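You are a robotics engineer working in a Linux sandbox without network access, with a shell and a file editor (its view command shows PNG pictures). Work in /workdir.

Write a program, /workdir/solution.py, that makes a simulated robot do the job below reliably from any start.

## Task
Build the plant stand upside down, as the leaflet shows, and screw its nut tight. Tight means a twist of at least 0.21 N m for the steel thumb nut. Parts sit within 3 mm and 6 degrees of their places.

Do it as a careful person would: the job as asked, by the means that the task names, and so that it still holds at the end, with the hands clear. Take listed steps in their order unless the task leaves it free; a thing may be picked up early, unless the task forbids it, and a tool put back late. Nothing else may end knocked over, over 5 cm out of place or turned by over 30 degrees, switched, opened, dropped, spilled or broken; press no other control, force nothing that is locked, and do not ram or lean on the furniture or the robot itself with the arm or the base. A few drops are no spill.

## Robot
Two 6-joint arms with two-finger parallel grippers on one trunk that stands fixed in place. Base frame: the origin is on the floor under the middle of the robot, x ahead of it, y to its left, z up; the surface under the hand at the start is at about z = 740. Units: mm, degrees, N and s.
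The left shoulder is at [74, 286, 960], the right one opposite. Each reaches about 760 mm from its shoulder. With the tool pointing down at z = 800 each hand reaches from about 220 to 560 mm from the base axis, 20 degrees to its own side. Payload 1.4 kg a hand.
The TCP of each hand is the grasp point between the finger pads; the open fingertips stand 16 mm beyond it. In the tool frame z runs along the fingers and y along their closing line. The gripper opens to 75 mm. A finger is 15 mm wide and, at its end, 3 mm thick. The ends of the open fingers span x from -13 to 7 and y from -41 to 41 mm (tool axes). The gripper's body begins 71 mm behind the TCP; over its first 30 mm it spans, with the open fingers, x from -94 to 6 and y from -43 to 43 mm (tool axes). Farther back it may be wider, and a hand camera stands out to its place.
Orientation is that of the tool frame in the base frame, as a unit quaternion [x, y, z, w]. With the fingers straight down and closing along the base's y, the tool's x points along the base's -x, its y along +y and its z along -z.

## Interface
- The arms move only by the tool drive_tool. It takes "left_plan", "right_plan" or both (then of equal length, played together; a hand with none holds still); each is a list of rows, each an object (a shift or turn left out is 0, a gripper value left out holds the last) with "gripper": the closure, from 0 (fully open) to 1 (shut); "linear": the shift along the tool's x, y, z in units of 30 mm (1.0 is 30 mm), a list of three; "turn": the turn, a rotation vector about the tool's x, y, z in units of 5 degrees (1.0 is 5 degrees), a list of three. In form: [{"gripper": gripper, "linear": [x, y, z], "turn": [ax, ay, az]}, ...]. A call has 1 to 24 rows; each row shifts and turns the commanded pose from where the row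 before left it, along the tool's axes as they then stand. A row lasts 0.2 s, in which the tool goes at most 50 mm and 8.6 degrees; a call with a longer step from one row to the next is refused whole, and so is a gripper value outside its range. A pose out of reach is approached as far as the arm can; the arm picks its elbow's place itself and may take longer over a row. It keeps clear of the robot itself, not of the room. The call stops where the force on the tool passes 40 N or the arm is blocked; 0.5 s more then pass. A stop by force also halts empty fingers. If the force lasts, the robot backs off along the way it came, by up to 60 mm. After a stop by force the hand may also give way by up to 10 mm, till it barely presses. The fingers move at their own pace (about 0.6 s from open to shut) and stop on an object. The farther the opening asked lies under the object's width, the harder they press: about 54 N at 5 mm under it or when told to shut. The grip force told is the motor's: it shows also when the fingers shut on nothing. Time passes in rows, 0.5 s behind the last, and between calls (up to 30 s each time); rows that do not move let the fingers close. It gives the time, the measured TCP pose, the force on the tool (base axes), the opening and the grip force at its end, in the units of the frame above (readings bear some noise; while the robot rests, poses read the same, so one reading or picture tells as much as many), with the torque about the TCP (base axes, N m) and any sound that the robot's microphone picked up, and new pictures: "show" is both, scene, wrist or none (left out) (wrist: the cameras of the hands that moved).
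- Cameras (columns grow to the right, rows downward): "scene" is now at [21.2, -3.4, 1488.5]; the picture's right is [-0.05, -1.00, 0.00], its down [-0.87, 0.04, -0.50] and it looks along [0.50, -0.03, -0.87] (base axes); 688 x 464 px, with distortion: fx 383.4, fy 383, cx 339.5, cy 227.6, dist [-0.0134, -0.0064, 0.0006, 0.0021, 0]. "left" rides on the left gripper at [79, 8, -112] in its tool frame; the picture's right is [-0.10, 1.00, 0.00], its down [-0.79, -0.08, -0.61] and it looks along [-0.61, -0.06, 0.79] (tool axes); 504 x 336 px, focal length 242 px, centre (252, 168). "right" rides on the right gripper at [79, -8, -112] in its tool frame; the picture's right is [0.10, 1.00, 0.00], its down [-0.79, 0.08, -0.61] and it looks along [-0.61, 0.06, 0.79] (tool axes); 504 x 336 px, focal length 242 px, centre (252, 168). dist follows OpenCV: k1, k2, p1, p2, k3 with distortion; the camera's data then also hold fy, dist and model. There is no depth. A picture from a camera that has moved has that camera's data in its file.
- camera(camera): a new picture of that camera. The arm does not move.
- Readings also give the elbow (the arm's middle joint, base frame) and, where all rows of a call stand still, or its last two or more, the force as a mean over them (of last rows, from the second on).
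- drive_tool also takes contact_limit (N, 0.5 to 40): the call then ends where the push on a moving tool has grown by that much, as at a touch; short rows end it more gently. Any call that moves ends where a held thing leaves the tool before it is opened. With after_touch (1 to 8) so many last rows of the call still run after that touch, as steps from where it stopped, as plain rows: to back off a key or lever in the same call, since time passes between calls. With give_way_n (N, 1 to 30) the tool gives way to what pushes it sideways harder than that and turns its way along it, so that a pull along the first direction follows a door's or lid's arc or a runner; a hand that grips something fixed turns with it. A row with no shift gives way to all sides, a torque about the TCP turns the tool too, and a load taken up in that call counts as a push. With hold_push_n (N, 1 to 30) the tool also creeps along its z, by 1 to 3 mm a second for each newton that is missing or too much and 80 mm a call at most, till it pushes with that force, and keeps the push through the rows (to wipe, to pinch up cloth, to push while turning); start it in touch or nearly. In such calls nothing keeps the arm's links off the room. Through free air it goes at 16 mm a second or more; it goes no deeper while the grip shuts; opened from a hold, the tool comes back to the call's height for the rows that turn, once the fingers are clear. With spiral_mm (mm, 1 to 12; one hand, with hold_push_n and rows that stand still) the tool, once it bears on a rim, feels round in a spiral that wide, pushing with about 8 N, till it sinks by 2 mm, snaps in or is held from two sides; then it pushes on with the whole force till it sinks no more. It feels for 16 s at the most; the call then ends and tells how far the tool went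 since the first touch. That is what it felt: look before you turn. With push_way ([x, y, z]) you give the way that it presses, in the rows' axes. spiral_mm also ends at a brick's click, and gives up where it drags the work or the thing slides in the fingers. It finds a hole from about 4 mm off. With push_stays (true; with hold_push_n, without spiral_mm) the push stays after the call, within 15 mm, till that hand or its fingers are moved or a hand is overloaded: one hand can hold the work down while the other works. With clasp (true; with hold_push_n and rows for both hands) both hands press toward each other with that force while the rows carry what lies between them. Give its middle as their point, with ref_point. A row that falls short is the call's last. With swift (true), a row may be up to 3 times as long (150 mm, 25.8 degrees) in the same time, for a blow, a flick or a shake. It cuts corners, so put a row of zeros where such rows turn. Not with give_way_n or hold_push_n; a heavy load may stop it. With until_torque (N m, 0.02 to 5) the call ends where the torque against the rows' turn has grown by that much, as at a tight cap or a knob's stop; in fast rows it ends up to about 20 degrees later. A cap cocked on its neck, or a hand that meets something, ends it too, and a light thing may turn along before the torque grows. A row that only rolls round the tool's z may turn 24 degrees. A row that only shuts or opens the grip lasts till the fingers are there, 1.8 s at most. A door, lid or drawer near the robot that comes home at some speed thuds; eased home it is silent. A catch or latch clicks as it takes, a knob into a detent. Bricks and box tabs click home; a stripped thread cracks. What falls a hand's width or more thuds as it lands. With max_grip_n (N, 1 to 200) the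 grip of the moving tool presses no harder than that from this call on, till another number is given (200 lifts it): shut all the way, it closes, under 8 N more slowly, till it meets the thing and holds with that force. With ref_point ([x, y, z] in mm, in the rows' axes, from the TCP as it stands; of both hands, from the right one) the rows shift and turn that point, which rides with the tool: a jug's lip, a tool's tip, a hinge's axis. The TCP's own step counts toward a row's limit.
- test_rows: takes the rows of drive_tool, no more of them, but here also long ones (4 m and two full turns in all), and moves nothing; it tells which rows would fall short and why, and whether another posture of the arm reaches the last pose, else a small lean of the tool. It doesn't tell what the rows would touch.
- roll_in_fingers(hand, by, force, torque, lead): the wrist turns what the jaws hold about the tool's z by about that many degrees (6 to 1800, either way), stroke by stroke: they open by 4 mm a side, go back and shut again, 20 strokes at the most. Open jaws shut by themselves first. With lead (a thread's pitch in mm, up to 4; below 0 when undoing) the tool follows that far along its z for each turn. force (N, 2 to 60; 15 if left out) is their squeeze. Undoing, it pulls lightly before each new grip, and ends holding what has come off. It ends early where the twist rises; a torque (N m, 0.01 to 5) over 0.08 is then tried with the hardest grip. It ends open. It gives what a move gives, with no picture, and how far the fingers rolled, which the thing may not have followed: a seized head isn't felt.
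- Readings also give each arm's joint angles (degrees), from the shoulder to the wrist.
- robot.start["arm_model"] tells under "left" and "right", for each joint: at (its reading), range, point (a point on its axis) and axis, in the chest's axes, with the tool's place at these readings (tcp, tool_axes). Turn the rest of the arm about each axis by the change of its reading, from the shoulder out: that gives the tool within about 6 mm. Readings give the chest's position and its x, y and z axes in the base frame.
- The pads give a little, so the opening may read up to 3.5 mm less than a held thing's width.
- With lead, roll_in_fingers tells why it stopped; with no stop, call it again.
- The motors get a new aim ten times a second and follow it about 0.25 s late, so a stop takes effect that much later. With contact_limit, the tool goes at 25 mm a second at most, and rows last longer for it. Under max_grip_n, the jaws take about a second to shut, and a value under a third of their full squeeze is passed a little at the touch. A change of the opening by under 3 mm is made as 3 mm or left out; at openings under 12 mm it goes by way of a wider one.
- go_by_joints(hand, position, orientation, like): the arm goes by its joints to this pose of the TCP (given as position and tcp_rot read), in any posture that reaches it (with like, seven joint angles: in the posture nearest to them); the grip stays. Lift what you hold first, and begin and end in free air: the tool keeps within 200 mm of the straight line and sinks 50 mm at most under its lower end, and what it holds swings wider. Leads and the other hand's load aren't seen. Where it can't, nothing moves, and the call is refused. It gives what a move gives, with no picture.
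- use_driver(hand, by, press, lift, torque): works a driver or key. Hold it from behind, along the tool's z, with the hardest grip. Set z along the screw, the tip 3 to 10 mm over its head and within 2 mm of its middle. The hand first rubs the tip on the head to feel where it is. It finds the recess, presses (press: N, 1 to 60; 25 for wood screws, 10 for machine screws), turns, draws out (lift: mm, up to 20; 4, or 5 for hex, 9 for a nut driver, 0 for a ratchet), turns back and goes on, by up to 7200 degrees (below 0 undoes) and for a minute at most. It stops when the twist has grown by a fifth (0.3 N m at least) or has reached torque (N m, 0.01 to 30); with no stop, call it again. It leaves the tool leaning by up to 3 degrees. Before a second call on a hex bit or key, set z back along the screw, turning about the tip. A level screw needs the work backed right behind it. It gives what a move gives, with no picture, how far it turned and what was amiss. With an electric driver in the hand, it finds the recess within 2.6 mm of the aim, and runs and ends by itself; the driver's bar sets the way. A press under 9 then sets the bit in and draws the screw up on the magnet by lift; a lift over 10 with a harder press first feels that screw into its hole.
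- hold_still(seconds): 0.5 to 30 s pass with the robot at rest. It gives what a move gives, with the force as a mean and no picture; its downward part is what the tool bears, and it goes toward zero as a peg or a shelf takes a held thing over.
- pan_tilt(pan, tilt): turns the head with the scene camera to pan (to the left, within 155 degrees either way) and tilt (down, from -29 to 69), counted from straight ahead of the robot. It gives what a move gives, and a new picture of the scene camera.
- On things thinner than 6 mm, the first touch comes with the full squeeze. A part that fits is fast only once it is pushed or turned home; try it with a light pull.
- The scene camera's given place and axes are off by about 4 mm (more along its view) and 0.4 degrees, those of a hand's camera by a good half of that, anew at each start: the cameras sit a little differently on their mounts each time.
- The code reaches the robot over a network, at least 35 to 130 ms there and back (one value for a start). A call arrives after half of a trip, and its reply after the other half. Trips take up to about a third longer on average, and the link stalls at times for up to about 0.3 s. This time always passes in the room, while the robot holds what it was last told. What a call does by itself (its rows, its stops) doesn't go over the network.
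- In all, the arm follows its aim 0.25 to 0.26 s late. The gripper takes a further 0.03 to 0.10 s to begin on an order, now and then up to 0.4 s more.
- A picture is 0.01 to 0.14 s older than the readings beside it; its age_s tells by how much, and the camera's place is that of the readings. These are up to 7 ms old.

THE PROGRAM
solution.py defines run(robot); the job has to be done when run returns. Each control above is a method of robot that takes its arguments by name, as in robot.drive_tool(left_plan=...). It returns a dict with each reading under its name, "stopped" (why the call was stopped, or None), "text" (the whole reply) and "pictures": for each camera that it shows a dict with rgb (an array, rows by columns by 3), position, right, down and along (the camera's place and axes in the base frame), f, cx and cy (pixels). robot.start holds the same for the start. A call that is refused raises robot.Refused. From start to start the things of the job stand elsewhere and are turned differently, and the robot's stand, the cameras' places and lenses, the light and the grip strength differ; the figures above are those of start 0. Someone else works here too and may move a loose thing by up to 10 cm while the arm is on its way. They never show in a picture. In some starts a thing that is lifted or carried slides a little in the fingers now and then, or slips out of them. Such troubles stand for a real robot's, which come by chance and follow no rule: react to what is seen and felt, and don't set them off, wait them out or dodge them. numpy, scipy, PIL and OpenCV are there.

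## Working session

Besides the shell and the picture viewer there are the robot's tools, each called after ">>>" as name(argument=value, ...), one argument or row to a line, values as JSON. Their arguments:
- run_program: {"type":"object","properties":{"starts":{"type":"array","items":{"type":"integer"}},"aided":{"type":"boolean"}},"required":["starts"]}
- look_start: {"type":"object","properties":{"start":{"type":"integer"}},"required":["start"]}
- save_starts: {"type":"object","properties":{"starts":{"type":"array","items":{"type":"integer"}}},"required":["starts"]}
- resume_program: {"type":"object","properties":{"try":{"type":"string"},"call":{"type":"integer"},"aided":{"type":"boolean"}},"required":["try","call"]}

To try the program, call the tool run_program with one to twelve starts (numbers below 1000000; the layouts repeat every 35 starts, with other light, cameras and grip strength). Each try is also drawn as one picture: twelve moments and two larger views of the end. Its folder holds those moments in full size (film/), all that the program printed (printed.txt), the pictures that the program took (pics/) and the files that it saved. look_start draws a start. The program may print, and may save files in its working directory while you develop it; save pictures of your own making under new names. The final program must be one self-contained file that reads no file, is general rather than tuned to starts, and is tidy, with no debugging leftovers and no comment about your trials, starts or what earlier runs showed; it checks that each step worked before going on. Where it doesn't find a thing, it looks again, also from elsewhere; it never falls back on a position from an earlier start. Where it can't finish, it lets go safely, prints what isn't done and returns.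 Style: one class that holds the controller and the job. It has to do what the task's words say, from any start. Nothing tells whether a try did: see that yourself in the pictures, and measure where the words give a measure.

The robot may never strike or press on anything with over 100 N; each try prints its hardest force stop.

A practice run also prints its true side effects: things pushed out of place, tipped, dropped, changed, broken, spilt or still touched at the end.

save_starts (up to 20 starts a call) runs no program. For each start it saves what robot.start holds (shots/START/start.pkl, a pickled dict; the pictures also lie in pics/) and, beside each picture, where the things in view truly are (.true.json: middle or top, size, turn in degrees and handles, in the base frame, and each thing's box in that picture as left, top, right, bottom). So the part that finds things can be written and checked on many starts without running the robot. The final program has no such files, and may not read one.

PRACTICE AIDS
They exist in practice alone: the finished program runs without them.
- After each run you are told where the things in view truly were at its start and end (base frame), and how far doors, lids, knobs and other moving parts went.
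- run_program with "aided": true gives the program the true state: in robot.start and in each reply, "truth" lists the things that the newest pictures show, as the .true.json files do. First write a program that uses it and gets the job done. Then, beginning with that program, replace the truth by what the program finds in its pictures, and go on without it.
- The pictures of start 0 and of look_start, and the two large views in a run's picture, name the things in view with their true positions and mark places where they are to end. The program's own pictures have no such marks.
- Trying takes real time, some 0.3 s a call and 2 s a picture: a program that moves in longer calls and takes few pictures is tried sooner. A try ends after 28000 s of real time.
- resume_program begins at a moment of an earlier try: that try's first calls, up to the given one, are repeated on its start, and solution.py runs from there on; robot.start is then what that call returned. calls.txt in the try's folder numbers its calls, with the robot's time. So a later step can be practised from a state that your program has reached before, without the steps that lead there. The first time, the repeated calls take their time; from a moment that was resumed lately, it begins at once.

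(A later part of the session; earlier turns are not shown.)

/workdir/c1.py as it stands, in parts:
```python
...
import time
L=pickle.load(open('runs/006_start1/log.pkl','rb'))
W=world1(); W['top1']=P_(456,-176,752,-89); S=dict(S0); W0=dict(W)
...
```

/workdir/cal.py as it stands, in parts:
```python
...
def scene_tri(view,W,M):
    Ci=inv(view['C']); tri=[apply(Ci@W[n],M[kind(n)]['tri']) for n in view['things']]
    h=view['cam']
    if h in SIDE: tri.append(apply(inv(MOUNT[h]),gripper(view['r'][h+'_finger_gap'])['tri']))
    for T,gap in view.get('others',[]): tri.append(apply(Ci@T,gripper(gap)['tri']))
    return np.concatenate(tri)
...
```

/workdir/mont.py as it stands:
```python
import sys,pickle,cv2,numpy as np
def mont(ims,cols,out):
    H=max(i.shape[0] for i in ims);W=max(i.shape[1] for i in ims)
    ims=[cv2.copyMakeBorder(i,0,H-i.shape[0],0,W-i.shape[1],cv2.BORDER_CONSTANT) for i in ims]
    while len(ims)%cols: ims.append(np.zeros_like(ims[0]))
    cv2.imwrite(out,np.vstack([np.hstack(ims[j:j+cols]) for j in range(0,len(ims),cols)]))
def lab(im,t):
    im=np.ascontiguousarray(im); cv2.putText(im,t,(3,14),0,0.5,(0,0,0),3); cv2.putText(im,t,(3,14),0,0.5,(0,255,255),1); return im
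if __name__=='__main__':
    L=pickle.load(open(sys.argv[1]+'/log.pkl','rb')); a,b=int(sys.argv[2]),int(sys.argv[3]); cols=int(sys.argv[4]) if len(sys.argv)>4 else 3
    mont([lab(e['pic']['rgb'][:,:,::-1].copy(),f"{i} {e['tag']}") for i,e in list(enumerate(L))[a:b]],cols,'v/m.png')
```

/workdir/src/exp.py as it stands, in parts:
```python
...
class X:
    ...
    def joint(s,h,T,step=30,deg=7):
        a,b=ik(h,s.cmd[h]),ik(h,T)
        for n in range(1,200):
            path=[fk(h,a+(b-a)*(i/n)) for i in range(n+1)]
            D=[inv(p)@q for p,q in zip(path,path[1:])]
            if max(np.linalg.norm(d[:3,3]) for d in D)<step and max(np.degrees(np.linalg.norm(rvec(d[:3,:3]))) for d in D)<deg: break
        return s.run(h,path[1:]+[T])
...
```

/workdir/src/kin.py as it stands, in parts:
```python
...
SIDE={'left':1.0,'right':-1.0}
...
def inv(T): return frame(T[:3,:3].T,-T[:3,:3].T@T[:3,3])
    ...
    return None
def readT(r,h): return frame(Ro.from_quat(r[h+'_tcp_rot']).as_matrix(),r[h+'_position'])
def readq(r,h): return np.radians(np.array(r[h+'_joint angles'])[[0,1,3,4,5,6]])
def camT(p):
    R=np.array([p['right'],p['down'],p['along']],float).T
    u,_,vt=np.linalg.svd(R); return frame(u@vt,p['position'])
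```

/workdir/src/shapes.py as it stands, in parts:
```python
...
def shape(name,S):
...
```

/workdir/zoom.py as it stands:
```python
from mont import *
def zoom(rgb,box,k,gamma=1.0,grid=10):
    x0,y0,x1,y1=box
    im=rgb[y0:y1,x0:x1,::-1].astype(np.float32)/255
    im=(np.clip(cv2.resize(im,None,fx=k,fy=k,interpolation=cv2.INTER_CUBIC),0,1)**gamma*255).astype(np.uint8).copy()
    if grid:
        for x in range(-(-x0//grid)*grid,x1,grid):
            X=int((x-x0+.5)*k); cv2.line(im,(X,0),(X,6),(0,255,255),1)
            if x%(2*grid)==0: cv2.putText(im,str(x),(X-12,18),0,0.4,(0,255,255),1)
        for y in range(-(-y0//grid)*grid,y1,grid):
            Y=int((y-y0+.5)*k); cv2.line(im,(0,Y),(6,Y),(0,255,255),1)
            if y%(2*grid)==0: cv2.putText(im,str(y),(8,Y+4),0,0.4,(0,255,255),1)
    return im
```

View /workdir/v/p.png

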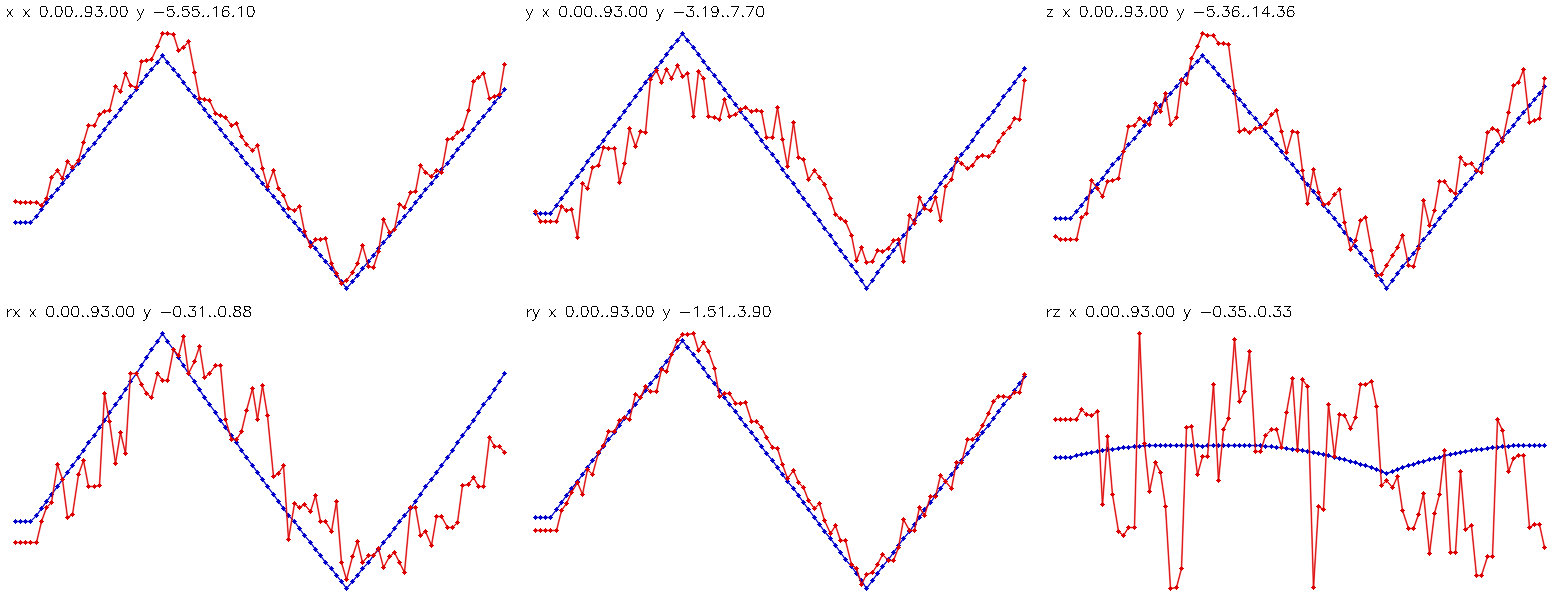

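```bash
cd /workdir
python -c "
from cal import *
from zoom import zoom
import glob
P=[pickle.load(open(f'shots/{i}/start.pkl','rb')) for i in range(35)]
print(P[0]['pictures']['left']['right'].tolist(),P[0]['pictures']['scene']['right'].tolist())
for h in SIDE:
    Ts=[inv(readT(d,h))@camT(d['pictures'][h]) for d in P]
    for st in (36,71,106): Ts+=[inv(readT(e['r'],h))@camT(e['pic']) for e in pickle.load(open(f'runs/009_start{st}/log.pkl','rb')) if e['cam']==h]
    R=Ro.from_matrix([T[:3,:3] for T in Ts]).mean(); print(h,np.mean([T[:3,3] for T in Ts],0),np.std([T[:3,3] for T in Ts[:35]],0),R.as_euler('xyz',degrees=True).round(3).tolist(),R.as_quat().round(5).tolist())
L=pickle.load(open('runs/008_start36/log.pkl','rb'))
mont([zoom(P[5]['pictures']['right']['rgb'],(60,110,480,336),2.6,.55,20),zoom(L[7]['pic']['rgb'],(60,110,480,336),2.6,.55,20),zoom(L[12]['pic']['rgb'],(160,40,370,200),4,.6,20),zoom(L[9]['pic']['rgb'],(160,40,400,240),3.2,.6,20)],2,'v/m.png')
"
```

```text
[0.0986, 0.9951, -0.0014] [-0.05, -0.9987, 0.0]
left [  79.43    7.9  -112.85] [0.3  0.33 0.19] [-37.741, -0.021, 95.617] [0.21709, 0.23975, -0.70104, -0.63556]
right [  79.65   -7.72 -111.19] [0.25 0.22 0.22] [-37.733, -0.019, 84.434] [0.23938, 0.2174, -0.6358, -0.70085]
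```

View /workdir/v/m.png

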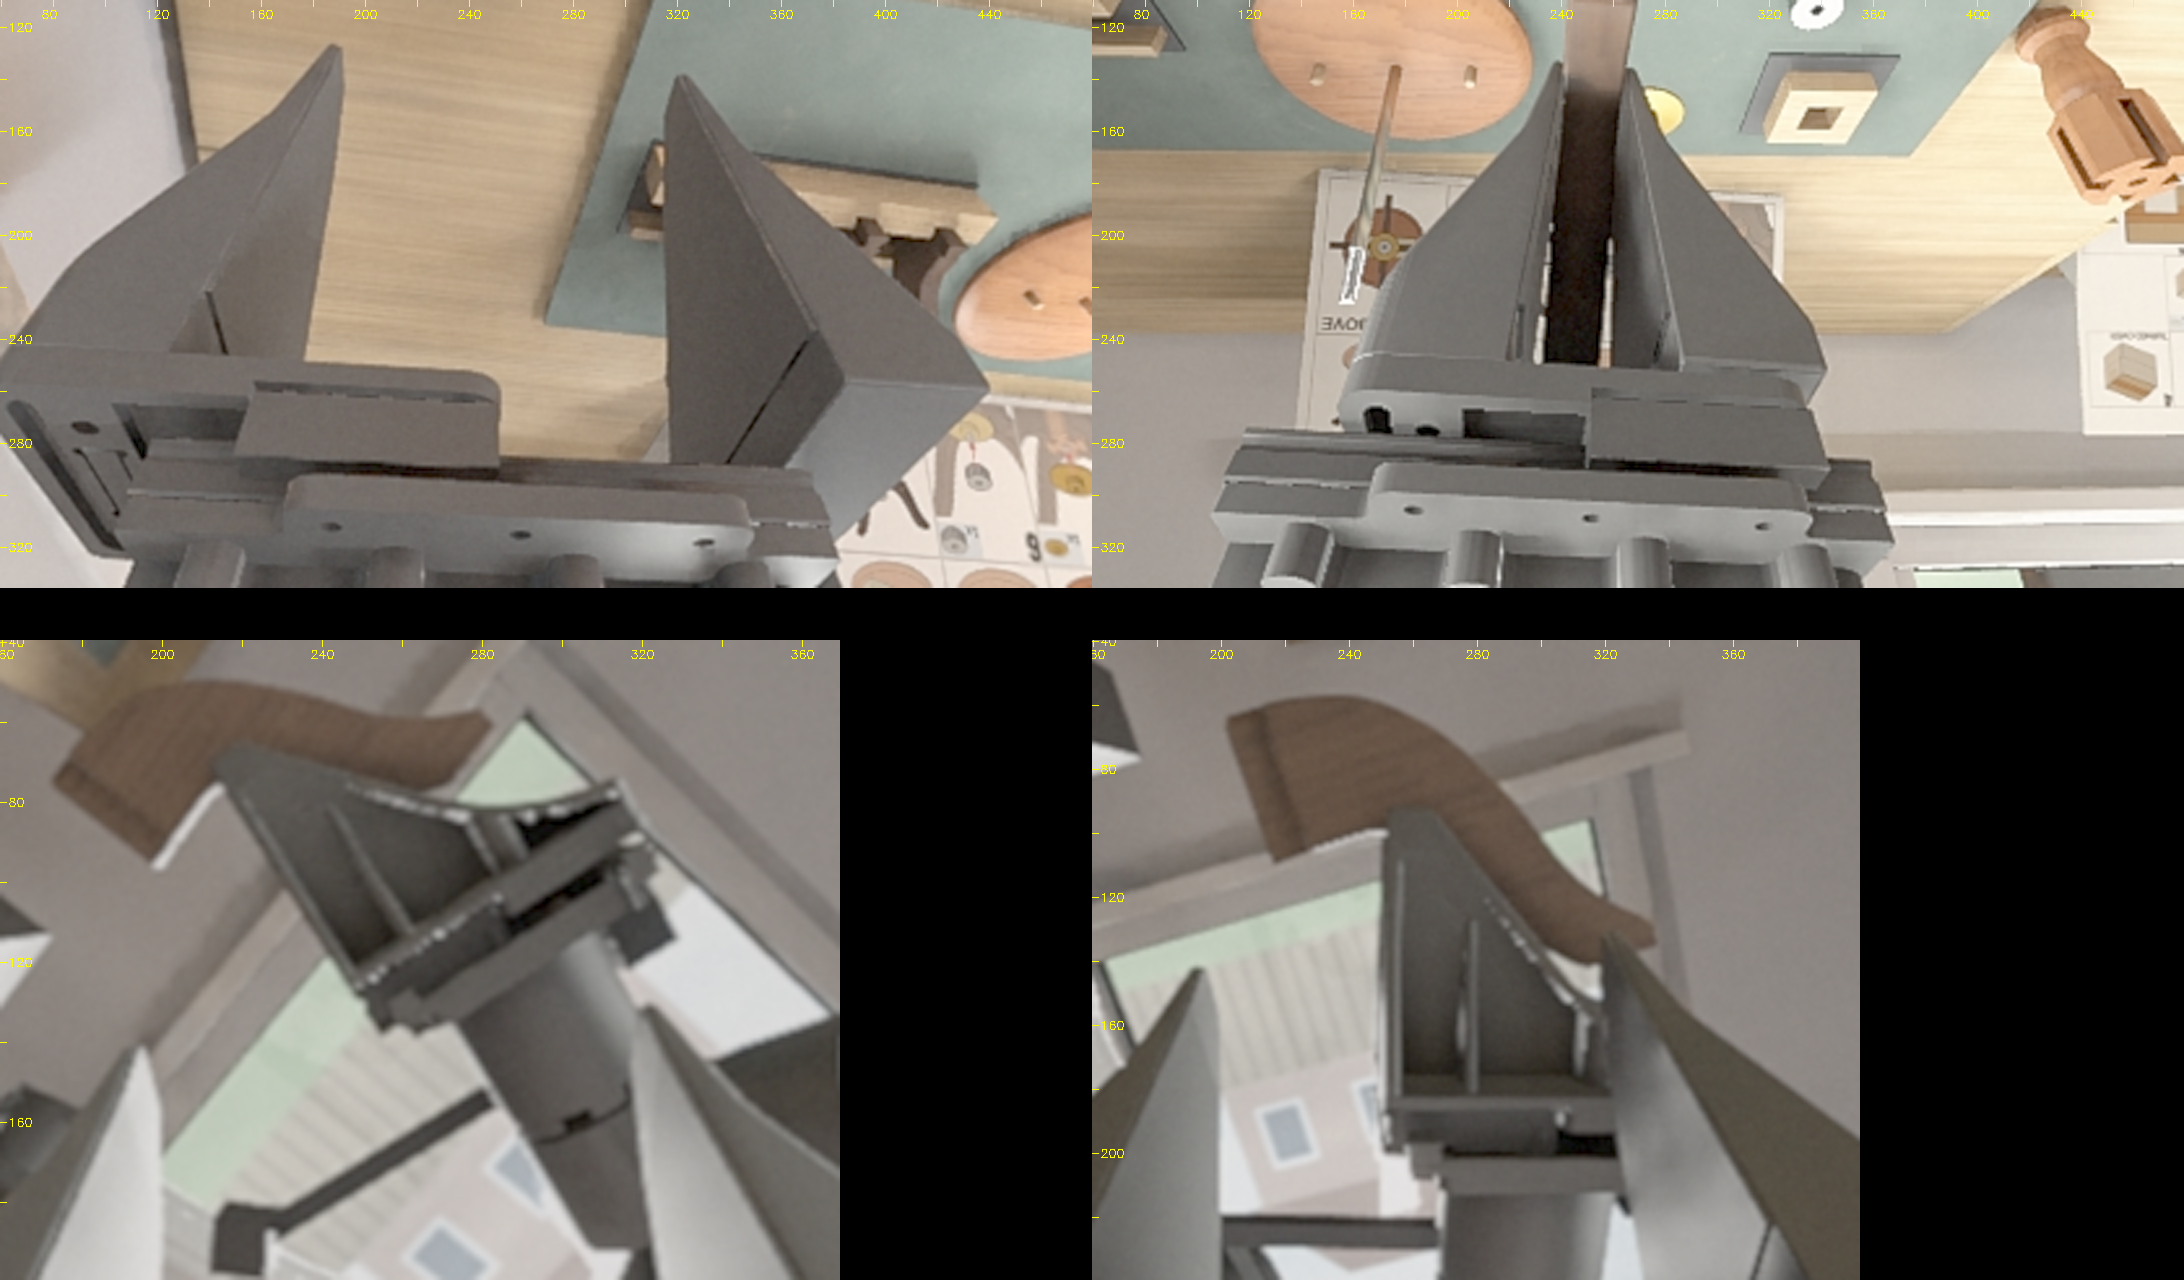

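```bash
mkdir -p /workdir/p; cd /workdir; cat > p/10_geometry.py <<'E'
"""Builds the plant stand upside down and screws its nut tight.

The parts are found by colour and measured by fitting their outlines to the edges in the pictures.
One Kalman filter holds the parts' places together with the errors of the arms and the cameras.
Poses are 4 x 4 matrices in mm. Angles are degrees, except in twists (shift, then rotation vector).
"""
import heapq

import cv2
import numpy as np
from scipy.spatial.transform import Rotation


# ---------------------------------------------------------------- poses

def unit(v):
    v = np.asarray(v, float)
    return v / (np.linalg.norm(v, axis=-1, keepdims=True) + 1e-12)


def identity(shape=()):
    return np.broadcast_to(np.eye(4), shape + (4, 4)).copy()


def shift(x=0.0, y=0.0, z=0.0):
    T = identity(np.broadcast(x, y, z).shape)
    T[..., 0, 3], T[..., 1, 3], T[..., 2, 3] = x, y, z
    return T


def turn(axis, angle):
    angle = np.radians(angle)
    i, j = (axis + 1) % 3, (axis + 2) % 3
    T = identity(np.shape(angle))
    T[..., i, i] = T[..., j, j] = np.cos(angle)
    T[..., j, i], T[..., i, j] = np.sin(angle), -np.sin(angle)
    return T


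def rx(angle):
    return turn(0, angle)


def ry(angle):
    return turn(1, angle)


def rz(angle):
    return turn(2, angle)


def frame(rotation, position=(0, 0, 0)):
    T = np.eye(4)
    T[:3, :3], T[:3, 3] = rotation, position
    return T


def inv(T):
    return np.linalg.inv(T)


def apply(T, points):
    """The points as moved by a pose, or by each pose of a stack."""
    points = np.asarray(points, float)
    return points @ np.swapaxes(T[..., :3, :3], -1, -2) + (T[:3, 3] if T.ndim == 2 else T[..., None, :3, 3])


def motion(step):
    return frame(cv2.Rodrigues(np.asarray(step[3:], float))[0], step[:3])


def twist(T):
    return np.r_[T[:3, 3], Rotation.from_matrix(T[:3, :3]).as_rotvec()]


def adjoint(T):
    """Carries a twist from the axes of T to the axes that T is given in."""
    R = T[:3, :3]
    return np.block([[R, np.cross(T[:3, 3], R.T).T], [np.zeros((3, 3)), R]])


def spread(mm, degrees):
    """The covariance of a twist with these standard deviations (one for all three axes, or one each)."""
    return np.diag(np.r_[np.broadcast_to(mm, 3), np.radians(np.broadcast_to(degrees, 3))] ** 2)


def turned(T, covariance):
    """A covariance given along the outer axes, as seen along the axes of T."""
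    R = np.kron(np.eye(2), T[:3, :3])
    return R.T @ covariance @ R


def heading(T):
    return np.degrees(np.arctan2(T[..., 1, 0], T[..., 0, 0]))


def tilt(T):
    return np.degrees(np.arccos(np.clip(T[..., 2, 2], -1, 1)))


def angle_of(T):
    return np.degrees(np.arccos(np.clip((np.trace(T, axis1=-2, axis2=-1) - 2) / 2, -1, 1)))


def wrap(angle, period=360):
    return (angle + period / 2) % period - period / 2


def grid(*axes):
    return [a.ravel() for a in np.meshgrid(*axes, indexing='ij')]


def between(A, B, mm, degrees):
    """Poses on the straight way from A (left out) to B, in steps no longer than given."""
    step = twist(inv(A) @ B)
    count = int(max(np.linalg.norm(step[:3]) / mm, np.degrees(np.linalg.norm(step[3:])) / degrees)) + 1
    return np.array([A @ motion(step * i / count) for i in range(1, count + 1)])


# ---------------------------------------------------------------- arms

SIDE = {'left': 1.0, 'right': -1.0}
OTHER = {'left': 'right', 'right': 'left'}
DOWN = ry(180)
JOINT_RANGE = np.array([[-148, -88, 25, -88, 2, -118], [173, 118, 175, 88, 178, 118]])
JOINT_PLAY = np.array([0.13, 0, 0, 0, 0.08, 0])
JOINT_DRAG = np.array([0.15, 0.3, 0.3, 0.25, 0.2, 0.2])
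MOUNT = {'left': shift(79.5, 7.8, -112.85) @ rz(95.6) @ rx(-37.74),
         'right': shift(79.55, -7.8, -111.2) @ rz(84.43) @ rx(-37.74)}


def shoulder(hand):
    return shift(60, 300 * SIDE[hand], 960)


def links(hand, q):
    """The frames behind the six joints and the tool's frame, for joint angles or a stack of them."""
    s = SIDE[hand]
    q = np.moveaxis(np.asarray(q, float), -1, 0)
    steps = [shoulder(hand) @ rz(-s * q[0]), shift(20) @ ry(q[1]), shift(z=264) @ ry(q[2]),
             shift(-60, 0, 245) @ ry(q[3]), shift(z=74) @ rx(-s * q[4]), ry(q[5]),
             shift(44, -166.3 * s) @ rx(90 * s)]
    for i in range(1, 7):
        steps[i] = steps[i - 1] @ steps[i]
    return steps


def screws(hand, q):
    """The twist of the tool, in base axes, for a degree at each joint."""
    s = SIDE[hand]
    axes = [(0, 0, -s), (0, 1, 0), (0, 1, 0), (0, 1, 0), (-s, 0, 0), (0, 1, 0)]
    return np.radians([adjoint(T)[:, 3:] @ axis for T, axis in zip(links(hand, q), axes)]).T


def levers(hand, q):
    """How far the hand stands out from each joint that its weight bends, as a share of the reach."""
    frames = links(hand, q)
    middle = (frames[6] @ shift(-44, 0, -100))[..., :3, 3]
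    result = np.zeros(np.shape(q))
    for i in (1, 2, 3):
        result[..., i] = ((middle - frames[i][..., :3, 3]) * frames[0][..., :3, 0]).sum(-1) / 500
    return result


def joints_for(hand, T):
    """The joint angles for a tool pose or a stack of them. Out of reach, the elbow comes out straight."""
    s = SIDE[hand]
    x, z = T[..., :3, 0], T[..., :3, 2]
    wrist = T[..., :3, 3] - 166.3 * z - 44 * x - shoulder(hand)[:3, 3]
    bearing = np.arctan2(wrist[..., 1], wrist[..., 0])
    plane = rz(np.degrees(bearing))
    outward, across = plane[..., :3, 0], plane[..., :3, 1]
    pitch = (np.arctan2((z * outward).sum(-1), z[..., 2]) + np.pi / 4) % (2 * np.pi) - np.pi / 4
    q5 = np.arccos(np.clip(-s * (z * across).sum(-1), -1, 1))
    r = np.hypot(wrist[..., 0], wrist[..., 1]) - 20 - 74 * np.sin(pitch)
    h = wrist[..., 2] - 74 * np.cos(pitch)
    upper, fore = 264.0, np.hypot(60, 245)
    bend = np.arccos(np.clip((r * r + h * h - upper ** 2 - fore ** 2) / (2 * upper * fore), -1, 1))
    q2 = np.arctan2(r, h) - np.arctan2(fore * np.sin(bend), upper + fore * np.cos(bend))
    q3 = bend + np.arctan2(60, 245)
    plain = (plane @ ry(np.degrees(pitch)))[..., :3, 0]
    q6 = -s * np.arctan2((np.cross(plain, x) * z).sum(-1), (plain * x).sum(-1))
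    return np.degrees(np.stack([-s * bearing, q2, q3, pitch - q2 - q3, q5, q6], -1))


def joint_room(q):
    """Degrees left to the nearest end of a joint's range."""
    return np.minimum(q - JOINT_RANGE[0], JOINT_RANGE[1] - q).min(-1)


def tool_reading(reply, hand):
    return frame(Rotation.from_quat(reply[hand + '_tcp_rot']).as_matrix(), reply[hand + '_position'])


def camera_reading(picture):
    axes = np.array([picture['right'], picture['down'], picture['along']], float).T
    return frame(Rotation.from_matrix(axes).as_matrix(), picture['position'])


E
cat > p/20_shapes.py <<'E'
# ---------------------------------------------------------------- shapes
# A mesh holds edges, the normals of the two faces at each edge, and triangles.
# A solid is a box with rounded upright edges: its pose, its half sizes and the rounding.

def loft(rings):
    """A closed mesh through rings of equally many points."""
    V = np.asarray(rings, float)
    following = np.roll(V, -1, 1)
    caps = [-np.cross(V[0], following[0]).sum(0), np.cross(V[-1], following[-1]).sum(0)]
    if caps[1] @ (V[-1] - V[-2]).mean(0) < caps[0] @ (V[1] - V[0]).mean(0):
        return loft(V[:, ::-1])

    def capped(middle, first, last):
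        return np.concatenate([np.broadcast_to(first, V[:1].shape), middle, np.broadcast_to(last, V[:1].shape)])

    def rows(*sets):
        return np.concatenate([np.stack(s, 2).reshape(-1, len(s), 3) for s in sets])

    N = unit(capped(np.cross(following[1:] - V[:-1], V[1:] - following[:-1]), *caps))
    W = capped(V, V[0].mean(0), V[-1].mean(0))
    X = np.roll(W, -1, 1)
    return {'edges': rows((V, following), (V[:-1], V[1:])),
            'normals': rows((N[:-1], N[1:]), (np.roll(N[1:-1], 1, 1), N[1:-1])),
            'faces': rows((W[1:], X[1:], np.roll(X, -1, 0)[1:]) if False else (W[1:-1], X[1:-1], X[2:]),
                          (W[:-2], X[1:-1], W[1:-1]))}


def ring(radius, z, count=12, x=0.0):
    a = np.arange(count) * 2 * np.pi / count
    radius *= 1 + (np.pi / count) ** 2 / 3
    return np.c_[x + radius * np.cos(a), radius * np.sin(a), np.full(count, z)]


def rectangle(x0, x1, y0, y1, z):
    return np.array([[x1, y1, z], [x0, y1, z], [x0, y0, z], [x1, y0, z]], float)


def square(half, z):
    return rectangle(-half, half, -half, half, z)


def lathe(profile, count=24, x=0.0):
    return loft([ring(radius, z, count, x) for radius, z in profile])


def box(x0, x1, y0, y1, z0, z1):
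    return loft([rectangle(x0, x1, y0, y1, z) for z in (z0, z1)])


def rim(points, normal, closed=True):
    """The rim of a hole in a face with this normal."""
    edges = np.stack([points, np.roll(points, -1, 0)], 1).astype(float)[:None if closed else -1]
    return {'edges': edges, 'normals': np.tile([normal, np.zeros(3)], (len(edges), 1, 1)),
            'faces': np.zeros((0, 3, 3))}


def join(*meshes):
    return {key: np.concatenate([mesh[key] for mesh in meshes]) for key in meshes[0]}


def placed(T, mesh):
    return {'edges': apply(T, mesh['edges']), 'normals': mesh['normals'] @ T[:3, :3].T,
            'faces': apply(T, mesh['faces'])}


def skin(mesh, spacing):
    """Points about this far apart all over a mesh, its corners first."""
    weights = np.array([(i, j, 14 - i - j) for i in range(15) for j in range(15 - i)]) / 14
    points = np.concatenate([mesh['faces'].reshape(-1, 3), (weights @ mesh['faces']).reshape(-1, 3)])
    return points[np.unique(np.round(points / spacing), axis=0, return_index=True)[1]]


def block(x0, x1, y0, y1, z0, z1, rounding=0.0, pose=np.eye(4)):
    return (pose @ shift((x0 + x1) / 2, (y0 + y1) / 2, (z0 + z1) / 2),
            np.array([x1 - x0, y1 - y0, z1 - z0]) / 2, rounding)


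def post(radius, z0, z1, x=0.0, pose=np.eye(4)):
    return block(x - radius, x + radius, -radius, radius, z0, z1, radius, pose)


def corners(solid):
    """The lower and the upper ring of a solid."""
    pose, half, rounding = solid
    angle = np.radians(np.arange(16) * 22.5 + 11.25 if rounding else np.arange(4) * 90 + 45)
    around = np.c_[np.cos(angle), np.sin(angle)]
    around = np.sign(around) * (half[:2] - rounding) + around * rounding
    return apply(pose, [np.c_[around, np.full(len(around), z)] for z in (-half[2], half[2])])


def distance(points, solids, far=60.0):
    """The signed distance of each point from the nearest solid, or far if that is less."""
    result = np.full(len(points), far)
    x, y, z = np.ascontiguousarray(points.T)
    for pose, half, rounding in solids:
        (cx, cy, cz), (ex, ey, ez) = pose[:3, 3], np.abs(pose[:3, :3]) @ half + far
        near = np.flatnonzero(np.abs(z - cz) < ez)
        near = near[(np.abs(x[near] - cx) < ex) & (np.abs(y[near] - cy) < ey)]
        out = np.abs((points[near] - pose[:3, 3]) @ pose[:3, :3]) - half + [rounding, rounding, 0]
        side = signed_length(out[:, 0], out[:, 1]) - rounding
        result[near] = np.minimum(result[near], signed_length(side, out[:, 2]))
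    return result


def signed_length(a, b):
    return np.hypot(np.maximum(a, 0), np.maximum(b, 0)) + np.minimum(np.maximum(a, b), 0)


# ---------------------------------------------------------------- the kit
# Each thing's frame lies in the middle of its underside. A leg's lies at the foot of its dovetail's
# neck, with x along the leg. The board's lies on its upper face, with x away from the robot.

UP = np.array([0.0, 0.0, 1.0])
BOARD_THICKNESS = 12.0
ROD_TIP = 173.0
LEG_LOWER = [(0, 0.1), (8.7, 2.4), (17.6, 4.0), (26.8, 7.8), (35.0, 15.1), (44.2, 24.6), (52.6, 38.8),
             (59.8, 54.1), (65.7, 68.8), (73.8, 80.4), (82.8, 88.2), (87.3, 97.0)]
LEG_UPPER = [(0, 39.0), (6.0, 39.4), (12.1, 39.3), (18.4, 40.0), (24.6, 43.2), (32.4, 49.8), (38.9, 59.4),
             (45.6, 70.6), (51.4, 82.4), (57.8, 90.2), (64.1, 97.4), (74.0, 97.2)]


def pillar_mesh():
    def around(points, z):
        return np.concatenate([apply(rz(90 * k), [(x, y, z) for x, y in points]) for k in range(4)])

    side = [(24, -12.1), (24, -3.6), (14, -6.8), (14, 6.8), (24, 3.6), (24, 12.1)]
    head = loft([around([side[0], side[-1]], z) for z in (81, 127)])
    below = head['edges'][:, :, 2].min(1) < 126
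    head['edges'], head['normals'] = head['edges'][below], head['normals'][below]
    slot = rim([(24, -3.6, 127), (24, -3.6, 87), (24, 3.6, 87), (24, 3.6, 127)], (1, 0, 0), closed=False)
    return join(head, rim(around(side, 127), UP), *[placed(rz(90 * k), slot) for k in range(4)],
                rim(ring(4.3, 127), UP), rim(ring(4.3, 0), -UP), box(-11, 11, -11, 11, 0, 16),
                lathe([(19.9, 16), (19.9, 21.8), (13.6, 26.6), (14, 40), (17.5, 52), (19, 64), (13.6, 81)]))


def leg_mesh():
    body = loft([[(a, -7, b), (a, 7, b), (c, 7, d), (c, -7, d)] for (a, b), (c, d) in zip(LEG_LOWER, LEG_UPPER)])
    return join(body, loft([[(0, -3.5, z), (0, 3.5, z), (-11.3, 6.9, z), (-11.3, -6.9, z)] for z in (0, 39.3)]))


def leg_solids():
    solids = [block(-11.3, 0, -7, 7, 0, 39.3)]
    for i in range(0, 11, 2):
        (x, z), (a, b), angle = cv2.minAreaRect(np.float32(LEG_LOWER[i:i + 3] + LEG_UPPER[i:i + 3]))
        solids.append(block(-a / 2, a / 2, -7, 7, -b / 2, b / 2, pose=shift(x, 0, z) @ ry(-angle)))
    return solids


def board_mesh():
    ends = rectangle(-160, 160, -400, 400, 0)
    border = np.concatenate([np.linspace(ends[i - 1], ends[i], 10, endpoint=False) for i in range(4)])
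    return loft([border - BOARD_THICKNESS * UP, border])


MESH = {
    'top': join(lathe([(83.2, 0), (86.7, 3.9), (86.7, 8.8), (80.5, 15.8)], 72), lathe([(3.8, 15.8), (3.8, ROD_TIP)], 12),
                *[lathe([(3.75, 15.8), (3.75, 26), (2.9, 29)], 12, x) for x in (-48, 48)]),
    'cleat': join(box(-65, 65, -22, 22, 0, 18),
                  *[rim(hole, UP * way) for z, way in ((18, 1), (0, -1))
                    for hole in (square(12.15, z), ring(4.15, z, x=48), ring(4.15, z, x=-48))]),
    'pillar': pillar_mesh(),
    'leg': leg_mesh(),
    'plate': join(lathe([(30, 0), (30, 2.9)], 40), lathe([(10.45, 2.9), (10.45, 12)]), rim(ring(4, 12), UP),
                  rim(ring(4, 0), -UP)),
    'nut': join(lathe([(14.85, 0), (14.85, 17)], 32), rim(ring(3.6, 17), UP), rim(ring(3.6, 0), -UP)),
    'board': board_mesh(),
    'rack': join(box(-43, 43, -117, 117, 0, 3.7), box(-39, -14.8, -114, 114, 3.7, 32),
                 box(18.9, 27.5, -114, 114, 3.7, 21.4)),
    'socket': join(box(-45, 45, -45, 45, 0, 4), box(-30, 30, -30, 30, 4, 22), rim(square(12.7, 22), UP)),
}
SOLIDS = {
    'top': [post(86.7, 0, 16), post(3.8, 16, ROD_TIP), post(3.8, 16, 29, 48), post(3.8, 16, 29, -48)],
    'cleat': [block(-65, 65, -22, 22, 0, 18)],
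    'pillar': [block(-11, 11, -11, 11, 0, 16), post(19.9, 16, 24), post(14.5, 24, 45), post(18, 45, 81),
               block(-24, 24, -24, 24, 81, 127, 20)],
    'leg': leg_solids(),
    'plate': [post(30, 0, 2.9), post(10.45, 2.9, 12)],
    'nut': [post(14.85, 0, 17)],
    'board': [block(-160, 160, -400, 400, -BOARD_THICKNESS, 0)],
    'rack': [block(-43, 43, -117, 117, 0, 3.7), block(-39, -14.8, -114, 114, 0, 32),
             block(18.9, 27.5, -114, 114, 0, 21.4)],
    'socket': [block(-45, 45, -45, 45, 0, 4), block(-30, 30, -30, 30, 0, 22)],
}
SKIN = {kind: skin(mesh, 8) for kind, mesh in MESH.items()}
LEGS = ['leg1', 'leg2', 'leg3', 'leg4']
PARTS = ['top', 'cleat', 'pillar', *LEGS, 'plate', 'nut']
HOLDERS = {'rack': shift(-1, -254), 'socket': shift(80, 290)}
IN_RACK = {leg: shift(-14.3, 84 - 56 * i, 9.5) @ ry(0.7) for i, leg in enumerate(LEGS)}
TABLE = block(-900, 900, -1200, 1200, -100, -BOARD_THICKNESS)
LEAFLET = block(0, 150, -340, 340, 0, 290, pose=shift(192, 0, -BOARD_THICKNESS) @ ry(12))


def kind_of(name):
    return name.rstrip('1234')


E
sed -i "s/rows((W\[1:\], X\[1:\], np.roll(X, -1, 0)\[1:\]) if False else (W\[1:-1\], X\[1:-1\], X\[2:\]),/rows((W[1:-1], X[1:-1], X[2:]),/" p/20_shapes.py
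python - <<'E'
import re
s=open('/workdir/p/20_shapes.py').read()
s=s.replace("""            'faces': rows((W[1:-1], X[1:-1], X[2:]),
                          (W[:-2], X[1:-1], W[1:-1]))}""","""            'faces': rows((W[1:-1], X[1:-1], X[2:]), (W[:-2], X[1:-1], W[1:-1]))}""")
open('/workdir/p/20_shapes.py','w').write(s)
E
cat > p/30_vision.py <<'E'
# ---------------------------------------------------------------- edges in pictures

def project(picture, points):
    """The pixels of points given in the camera's axes."""
    xy = points[..., :2] / np.maximum(points[..., 2:], 1e-3)
    if 'dist' in picture:
        k1, k2, p1, p2, k3 = picture['dist']
        a, b, r = xy[..., 0], xy[..., 1], np.minimum((xy ** 2).sum(-1), 2.0)
        gain = 1 + r * (k1 + r * (k2 + r * k3))
        xy = np.stack([a * gain + 2 * p1 * a * b + p2 * (r + 2 * a * a),
                       b * gain + p1 * (r + 2 * b * b) + 2 * p2 * a * b], -1)
    return xy * [picture['f'], picture.get('fy', picture['f'])] + [picture['cx'] - 0.5, picture['cy'] - 0.5]


def ray(picture, pixel):
    """The direction of a pixel in the camera's axes."""
    direction = UP.copy()
    for _ in range(6):
        direction[:2] += (pixel - project(picture, direction)) / picture['f']
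    return unit(direction)


def in_picture(picture, pixels, border=2):
    rows, columns = picture['rgb'].shape[:2]
    return (pixels > border).all(-1) & (pixels < [columns - 1 - border, rows - 1 - border]).all(-1)


def hidden(points, faces, slack=0.6):
    """Which points lie behind one of the triangles, all in the camera's axes."""
    if not len(points):
        return np.zeros(0, bool)
    seen = points[:, :2] / points[:, 2:]
    flat = faces[..., :2] / np.maximum(faces[..., 2:], 1e-3)
    faces = faces[(flat.max(1) > seen.min(0)).all(1) & (flat.min(1) < seen.max(0)).all(1)]
    sides = np.stack([np.cross(faces[:, i - 2], faces[:, i - 1]) for i in range(3)])
    volume = (sides[0] * faces[:, 0]).sum(1)
    sides = np.float32(sides[:, volume < -1e-6] / volume[volume < -1e-6, None])
    nearer = np.float32(points - slack * unit(points))
    a, b, c = (nearer @ side.T for side in sides)
    return ((a >= 0) & (b >= 0) & (c >= 0) & (a + b + c > 1)).any(1)


def outline(picture, mesh, T, screen, spacing=2.5):
    """Points on the visible edges of a mesh that stands at T before the camera, behind the triangles of screen."""
    edges, normals = apply(T, mesh['edges']), mesh['normals'] @ T[:3, :3].T
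    middle, run = edges.mean(1), edges[:, 1] - edges[:, 0]
    facing = -(normals * unit(middle)[:, None]).sum(2)
    border = facing.prod(1) < 0
    crease = (normals.prod(1).sum(1) < 0.8) & (facing.max(1) > 0.12)
    steps = np.linalg.norm(np.cross(run, middle), axis=1) / np.maximum((middle ** 2).sum(1), 3600)
    steps *= picture['f'] / spacing
    count = np.maximum(np.round(steps), 1).astype(int) * ((border | crease) & (steps > 0.05))
    edge = np.repeat(np.arange(len(edges)), count)
    share = (np.arange(len(edge)) - (np.cumsum(count) - count)[edge] + 0.5) / count[edge]
    points = edges[edge, 0] + run[edge] * share[:, None]
    keep = (points[:, 2] > 20) & in_picture(picture, project(picture, points))
    keep[keep] = ~hidden(points[keep], np.concatenate([screen, apply(T, mesh['faces'])]))
    edge, points = edge[keep], points[keep]
    pixels = project(picture, points)
    across = unit(project(picture, points + 1e-3 * run[edge]) - pixels)[:, ::-1] * [1, -1]
    outward = project(picture, points + 1e-2 * normals[edge].sum(1)) - pixels
    across *= np.where((across * outward).sum(1) < 0, -1, 1)[:, None]
    nudges = [apply(T @ motion(1e-5 * step) @ inv(T), points) for step in np.eye(6)]
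    slopes = ((project(picture, np.array(nudges)) - pixels) * across).sum(2).T / 1e-5
    return {'pixels': pixels, 'across': across, 'slopes': slopes, 'border': border[edge],
            'weight': np.minimum(steps[edge] / count[edge], 1)}


def edges_near(picture, line, reach, count):
    """The strongest edges across each point of an outline: their offsets, strengths and signs."""
    if 'smooth' not in picture:
        picture['smooth'] = cv2.GaussianBlur(np.float32(picture['rgb']), (0, 0), 0.6)
    offsets = np.arange(-reach - 1, reach + 1.01, 0.5)
    along = line['across'][:, ::-1] * [-1, 1]
    colours = 0
    for aside in (-1, 0, 1):
        at = np.float32((line['pixels'] + aside * along)[:, None] + offsets[:, None] * line['across'][:, None])
        colours += cv2.remap(picture['smooth'], at, None, cv2.INTER_CUBIC, borderMode=cv2.BORDER_REPLICATE) / 3
    change = colours[:, 2:] - colours[:, :-2]
    size = np.linalg.norm(change, axis=2)
    peaks = size[:, 1:-1] * (size[:, 1:-1] >= size[:, :-2]) * (size[:, 1:-1] > size[:, 2:])
    row, best = np.arange(len(size))[:, None], np.argsort(-peaks, 1)[:, :count]
    before, at_peak, after = size[row, best], size[row, best + 1], size[row, best + 2]
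    finer = np.clip(0.25 * (before - after) / np.minimum(before - 2 * at_peak + after, -1e-6), -0.25, 0.25)
    return offsets[best + 2] + finer, peaks[row, best], np.tanh(change[row, best + 1].sum(2) / 30)


def sharpness(strength):
    return strength ** 2 / (strength ** 2 + 64)


def coarse_step(picture, line, mean, covariance, rng, count=500):
    """The twist, within its spread, that lays the most of an outline on edges. Found by sampling."""
    slopes, weight = line['slopes'], line['weight']
    root = np.linalg.cholesky(covariance + 1e-14 * np.eye(6))
    power, axes = np.linalg.eigh((slopes @ root).T * weight @ (slopes @ root) / weight.sum())
    basis, scale = root @ axes[:, power > 0.05], np.sqrt(power[power > 0.05])
    width = np.sqrt(power.sum())
    reach = int(min(3 * width + 2 + np.abs(slopes @ mean).mean(), 26))
    offset, strength, _ = edges_near(picture, line, reach, 6)
    steps = np.arange(-reach - 8, reach + 8.01, 0.5, dtype=np.float32)
    effect, start = np.float32(slopes @ basis).T, np.float32(slopes @ mean - steps[0])
    tries = rng.normal(size=(4 * count, len(scale)))
    tries[0] = 0
    for blur in np.geomspace(np.clip(width / 3, 0.9, 3.5), 0.9, 6):
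        table = (sharpness(strength)[..., None] * np.exp(-(steps - offset[..., None]) ** 2 / (2 * blur ** 2))).max(1)
        cells = np.clip(((np.float32(tries) @ effect + start) * 2 + 0.5).astype(np.int32), 0, len(steps) - 1)
        score = 0.3 * table[np.arange(len(table)), cells] @ weight - 0.5 * (tries ** 2).sum(1)
        best = tries[np.argsort(-score)[:30]]
        jitter = rng.normal(size=(count, len(scale))) * np.minimum(blur / scale / np.sqrt(len(scale)), 0.6)
        tries = np.r_[best, best[rng.integers(30, size=count)] + jitter]
    return mean + basis @ best[0]


def fit_outline(picture, mesh, expected, covariance, screen, rng):
    """Fits a mesh to a picture, from its expected pose before the camera. None if too little of it shows.

    Gives the pose, what the picture alone tells about the twist to it (as information matrix and vector),
    the share of the outline that lies on edges, and the outline's length in points.
    """
    T, prior = expected, inv(covariance + 1e-14 * np.eye(6))
    spacing = 2.5 if np.ptp(mesh['edges']) < 300 else 8
    for stage in range(4):
        line = outline(picture, mesh, T, screen, spacing)
        slopes, weight, back = line['slopes'], line['weight'], twist(inv(T) @ expected)
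        if weight.sum() < 6:
            return None
        width = np.sqrt(weight @ ((slopes @ covariance) * slopes).sum(1) / weight.sum())
        if stage < 2 and width * 0.25 ** stage > 0.9:
            T = T @ motion(coarse_step(picture, line, np.zeros(6), covariance * 0.0625 ** stage, rng))
            continue
        offsets, strengths, signs = edges_near(picture, line, 3, 3)
        rows, step = np.arange(len(weight)), np.zeros(10)
        design = np.c_[slopes, line['across'], line['border'], np.zeros(len(rows))]
        for tolerance in (1.1, 0.9, 0.7, 0.6, 0.6):
            miss = offsets - (design @ step)[:, None]
            liking = np.minimum(strengths, 40) * (strengths > 4) * np.exp(-miss ** 2 / (2 * tolerance ** 2))
            pick = liking.argmax(1)
            trust = weight * liking[rows, pick] / (liking.sum(1) + 6)
            trust *= 4 / (1 + trust.sum() / 200)
            design[:, 9] = signs[rows, pick]
            # The last four unknowns take up errors that the whole outline shares: shift, swelling and glare.
            matrix = design.T * trust @ design + np.diag(np.r_[np.zeros(6), 70, 70, 60, 40])
            vector = design.T * trust @ offsets[rows, pick]
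            step = np.linalg.solve(matrix + np.pad(prior, (0, 4)), vector + np.pad(prior @ back, (0, 4)))
        T = T @ motion(step[:6])
        if np.abs(slopes @ step[:6]).max() < 0.8:
            break
    shared = matrix[:6, 6:] @ inv(matrix[6:, 6:])
    information = matrix[:6, :6] - shared @ matrix[6:, :6]
    on_edge = (sharpness(strengths) * np.exp(-(offsets - (design @ step)[:, None]) ** 2 / 1.3)).max(1)
    return {'pose': T, 'information': information, 'vector': vector[:6] - shared @ vector[6:] - information @ back,
            'support': weight @ on_edge / weight.sum(), 'length': weight.sum(),
            'surprise': (step[:6] - back) @ prior @ (step[:6] - back)}


E
cat > lib.py <<'E'
import os,glob,pickle,sys,time,json
exec(''.join(open(f).read() for f in sorted(glob.glob('/workdir/p/[123]*.py'))))
from mont import mont,lab
np.set_printoptions(precision=2,suppress=True,linewidth=170)
def draw(pic,outs,box_=None,k=2,gamma=.8):
    x0,y0,x1,y1=box_ or (0,0,*pic['rgb'].shape[1::-1])
    im=pic['rgb'][y0:y1,x0:x1,::-1].astype(np.float32)/255
    im=(np.clip(cv2.resize(im,None,fx=k,fy=k,interpolation=cv2.INTER_CUBIC),0,1)**gamma*255).astype(np.uint8).copy()
    for uv in outs:
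        for u,v in uv: cv2.circle(im,(int((u-x0+.5)*k*16-8),int((v-y0+.5)*k*16-8)),10 if k<3 else 16,(255,0,255),-1,cv2.LINE_AA,4)
    return im
def start(i): return pickle.load(open(f'/workdir/shots/{i}/start.pkl','rb'))
E
cat > g1.py <<'E'
from lib import *
rng=np.random.default_rng(0)
V=[(h,start(i)['pictures'][h],75.) for i in range(35) for h in SIDE]
for f in ('006_start1','007_start1','008_start36'):
    V+=[(e['cam'],e['pic'],e['r'][e['cam']+'_finger_gap']) for e in pickle.load(open(f'runs/{f}/log.pkl','rb')) if e['cam'] in SIDE and e['r'][e['cam']+'_finger_gap']<70]
print(len(V),[round(v[2]) for v in V[70:]])
p=np.array([[16,-8,7,2.5],[0,-20,7,6],[-15,-32,7,10],[-35,-52,7,17],[-58,-85,7,26.]])
def mesh(p,gap): return join(*[loft([[(x0,s*gap/2,z),(x1,s*gap/2,z),(x1,s*(gap/2+t),z),(x0,s*(gap/2+t),z)] for z,x0,x1,t in p]) for s in(1,-1)])
body=box(-94,12,-75,75,-100,-52)['faces']
T=[inv(MOUNT[h]) for h,_,_ in V]
free=[(0,0)]+[(i,1) for i in range(5)]+[(i,3) for i in range(5)]+['x1']
def bump(p,f,d):
    p=p.copy()
    if f=='x1': p[:,2]+=d
    else: p[f]+=d
    return p
from scipy.spatial import cKDTree
for it in range(9):
    H=np.eye(len(free))*.2;b=np.zeros(len(free));sup=[];E=[]
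    for n,(h,pic,gap) in enumerate(V):
        m=mesh(p,gap); C=spread(2,.3); A=adjoint(MOUNT[h]); C=A@C@A.T
        sc=apply(inv(MOUNT[h]),body); r=fit_outline(pic,m,inv(MOUNT[h]),C,sc,rng); T[n]=r['pose']; sup.append(r['support']); E.append(twist(inv(MOUNT[h])@inv(T[n])))
        L=outline(pic,m,T[n],sc); k=L['border']; L={a:v[k] for a,v in L.items()}
        d,g,_=edges_near(pic,L,4 if it<5 else 2,1); d=d[:,0]; w=sharpness(g[:,0])/(1+(d/(2 if it<5 else .7))**2)**2*.3; J=[]
        for f in free:
            M=outline(pic,mesh(bump(p,f,.05),gap),T[n],sc); dd,j=cKDTree(M['pixels']).query(L['pixels']); J.append(((M['pixels'][j]-L['pixels'])*L['across']).sum(1)/.05*(dd<.4))
        J=np.array(J).T; S=L['slopes']; back=twist(inv(T[n])@inv(MOUNT[h])); Hs=S.T*w@S+inv(C); X=J.T*w@S@inv(Hs)
        H+=J.T*w@J-X@(S.T*w@J); b+=J.T*w@d-X@(S.T*w@d+inv(C)@back)
    x=np.linalg.solve(H,b)
    for f,d in zip(free,x): p=bump(p,f,d)
    E=np.array(E)*[1,1,1,57.3,57.3,57.3]; print(np.mean(sup).round(2),E[:70].mean(0),E[:70].std(0))
print(p)
mont([draw(V[n][1],[outline(V[n][1],mesh(p,V[n][2]),T[n],apply(inv(MOUNT[V[n][0]]),body))['pixels']],(90,110,440,290),2.4,.55) for n in(11,20,71,len(V)-1)],2,'v/m.png')
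E
export OMP_NUM_THREADS=1 OPENBLAS_NUM_THREADS=1; time python g1.py
```

```text
83 [38, 38, 13, 0, 0, 38, 38, 13, 13, 13, 13, 13, 13]
0.58 [ 0.28  0.34  0.6   0.73 -0.05  0.03] [1.36 1.44 2.75 0.13 0.19 0.14]
0.67 [ 0.16  0.02  0.39 -0.03 -0.02  0.01] [1.34 1.34 2.87 0.12 0.15 0.12]
0.67 [ 0.16  0.09  0.15 -0.06 -0.02  0.01] [1.32 1.31 2.86 0.12 0.15 0.11]
0.68 [ 0.15  0.08 -0.26 -0.05 -0.02  0.02] [1.32 1.31 2.86 0.12 0.15 0.11]
0.68 [ 0.16  0.14 -0.37 -0.04 -0.02  0.02] [1.31 1.31 2.86 0.12 0.15 0.11]
0.68 [ 0.16  0.13 -0.44 -0.04 -0.02  0.02] [1.31 1.32 2.86 0.12 0.15 0.12]
0.68 [ 0.17  0.19 -0.39 -0.01 -0.02  0.02] [1.31 1.3  2.87 0.13 0.15 0.11]
0.68 [ 0.16  0.2  -0.36 -0.01 -0.02  0.01] [1.31 1.31 2.87 0.13 0.15 0.12]
0.68 [ 0.16  0.19 -0.36 -0.01 -0.02  0.01] [1.31 1.3  2.87 0.13 0.15 0.11]
[[ 14.14  -5.11   6.24   2.55]
 [  0.   -17.74   6.24   4.95]
 [-15.   -27.17   6.24   8.2 ]
 [-35.   -48.77   6.24  16.78]
 [-58.   -85.     6.24  26.32]]
real	0m34.954s
user	0m33.410s
sys	0m0.321s
```

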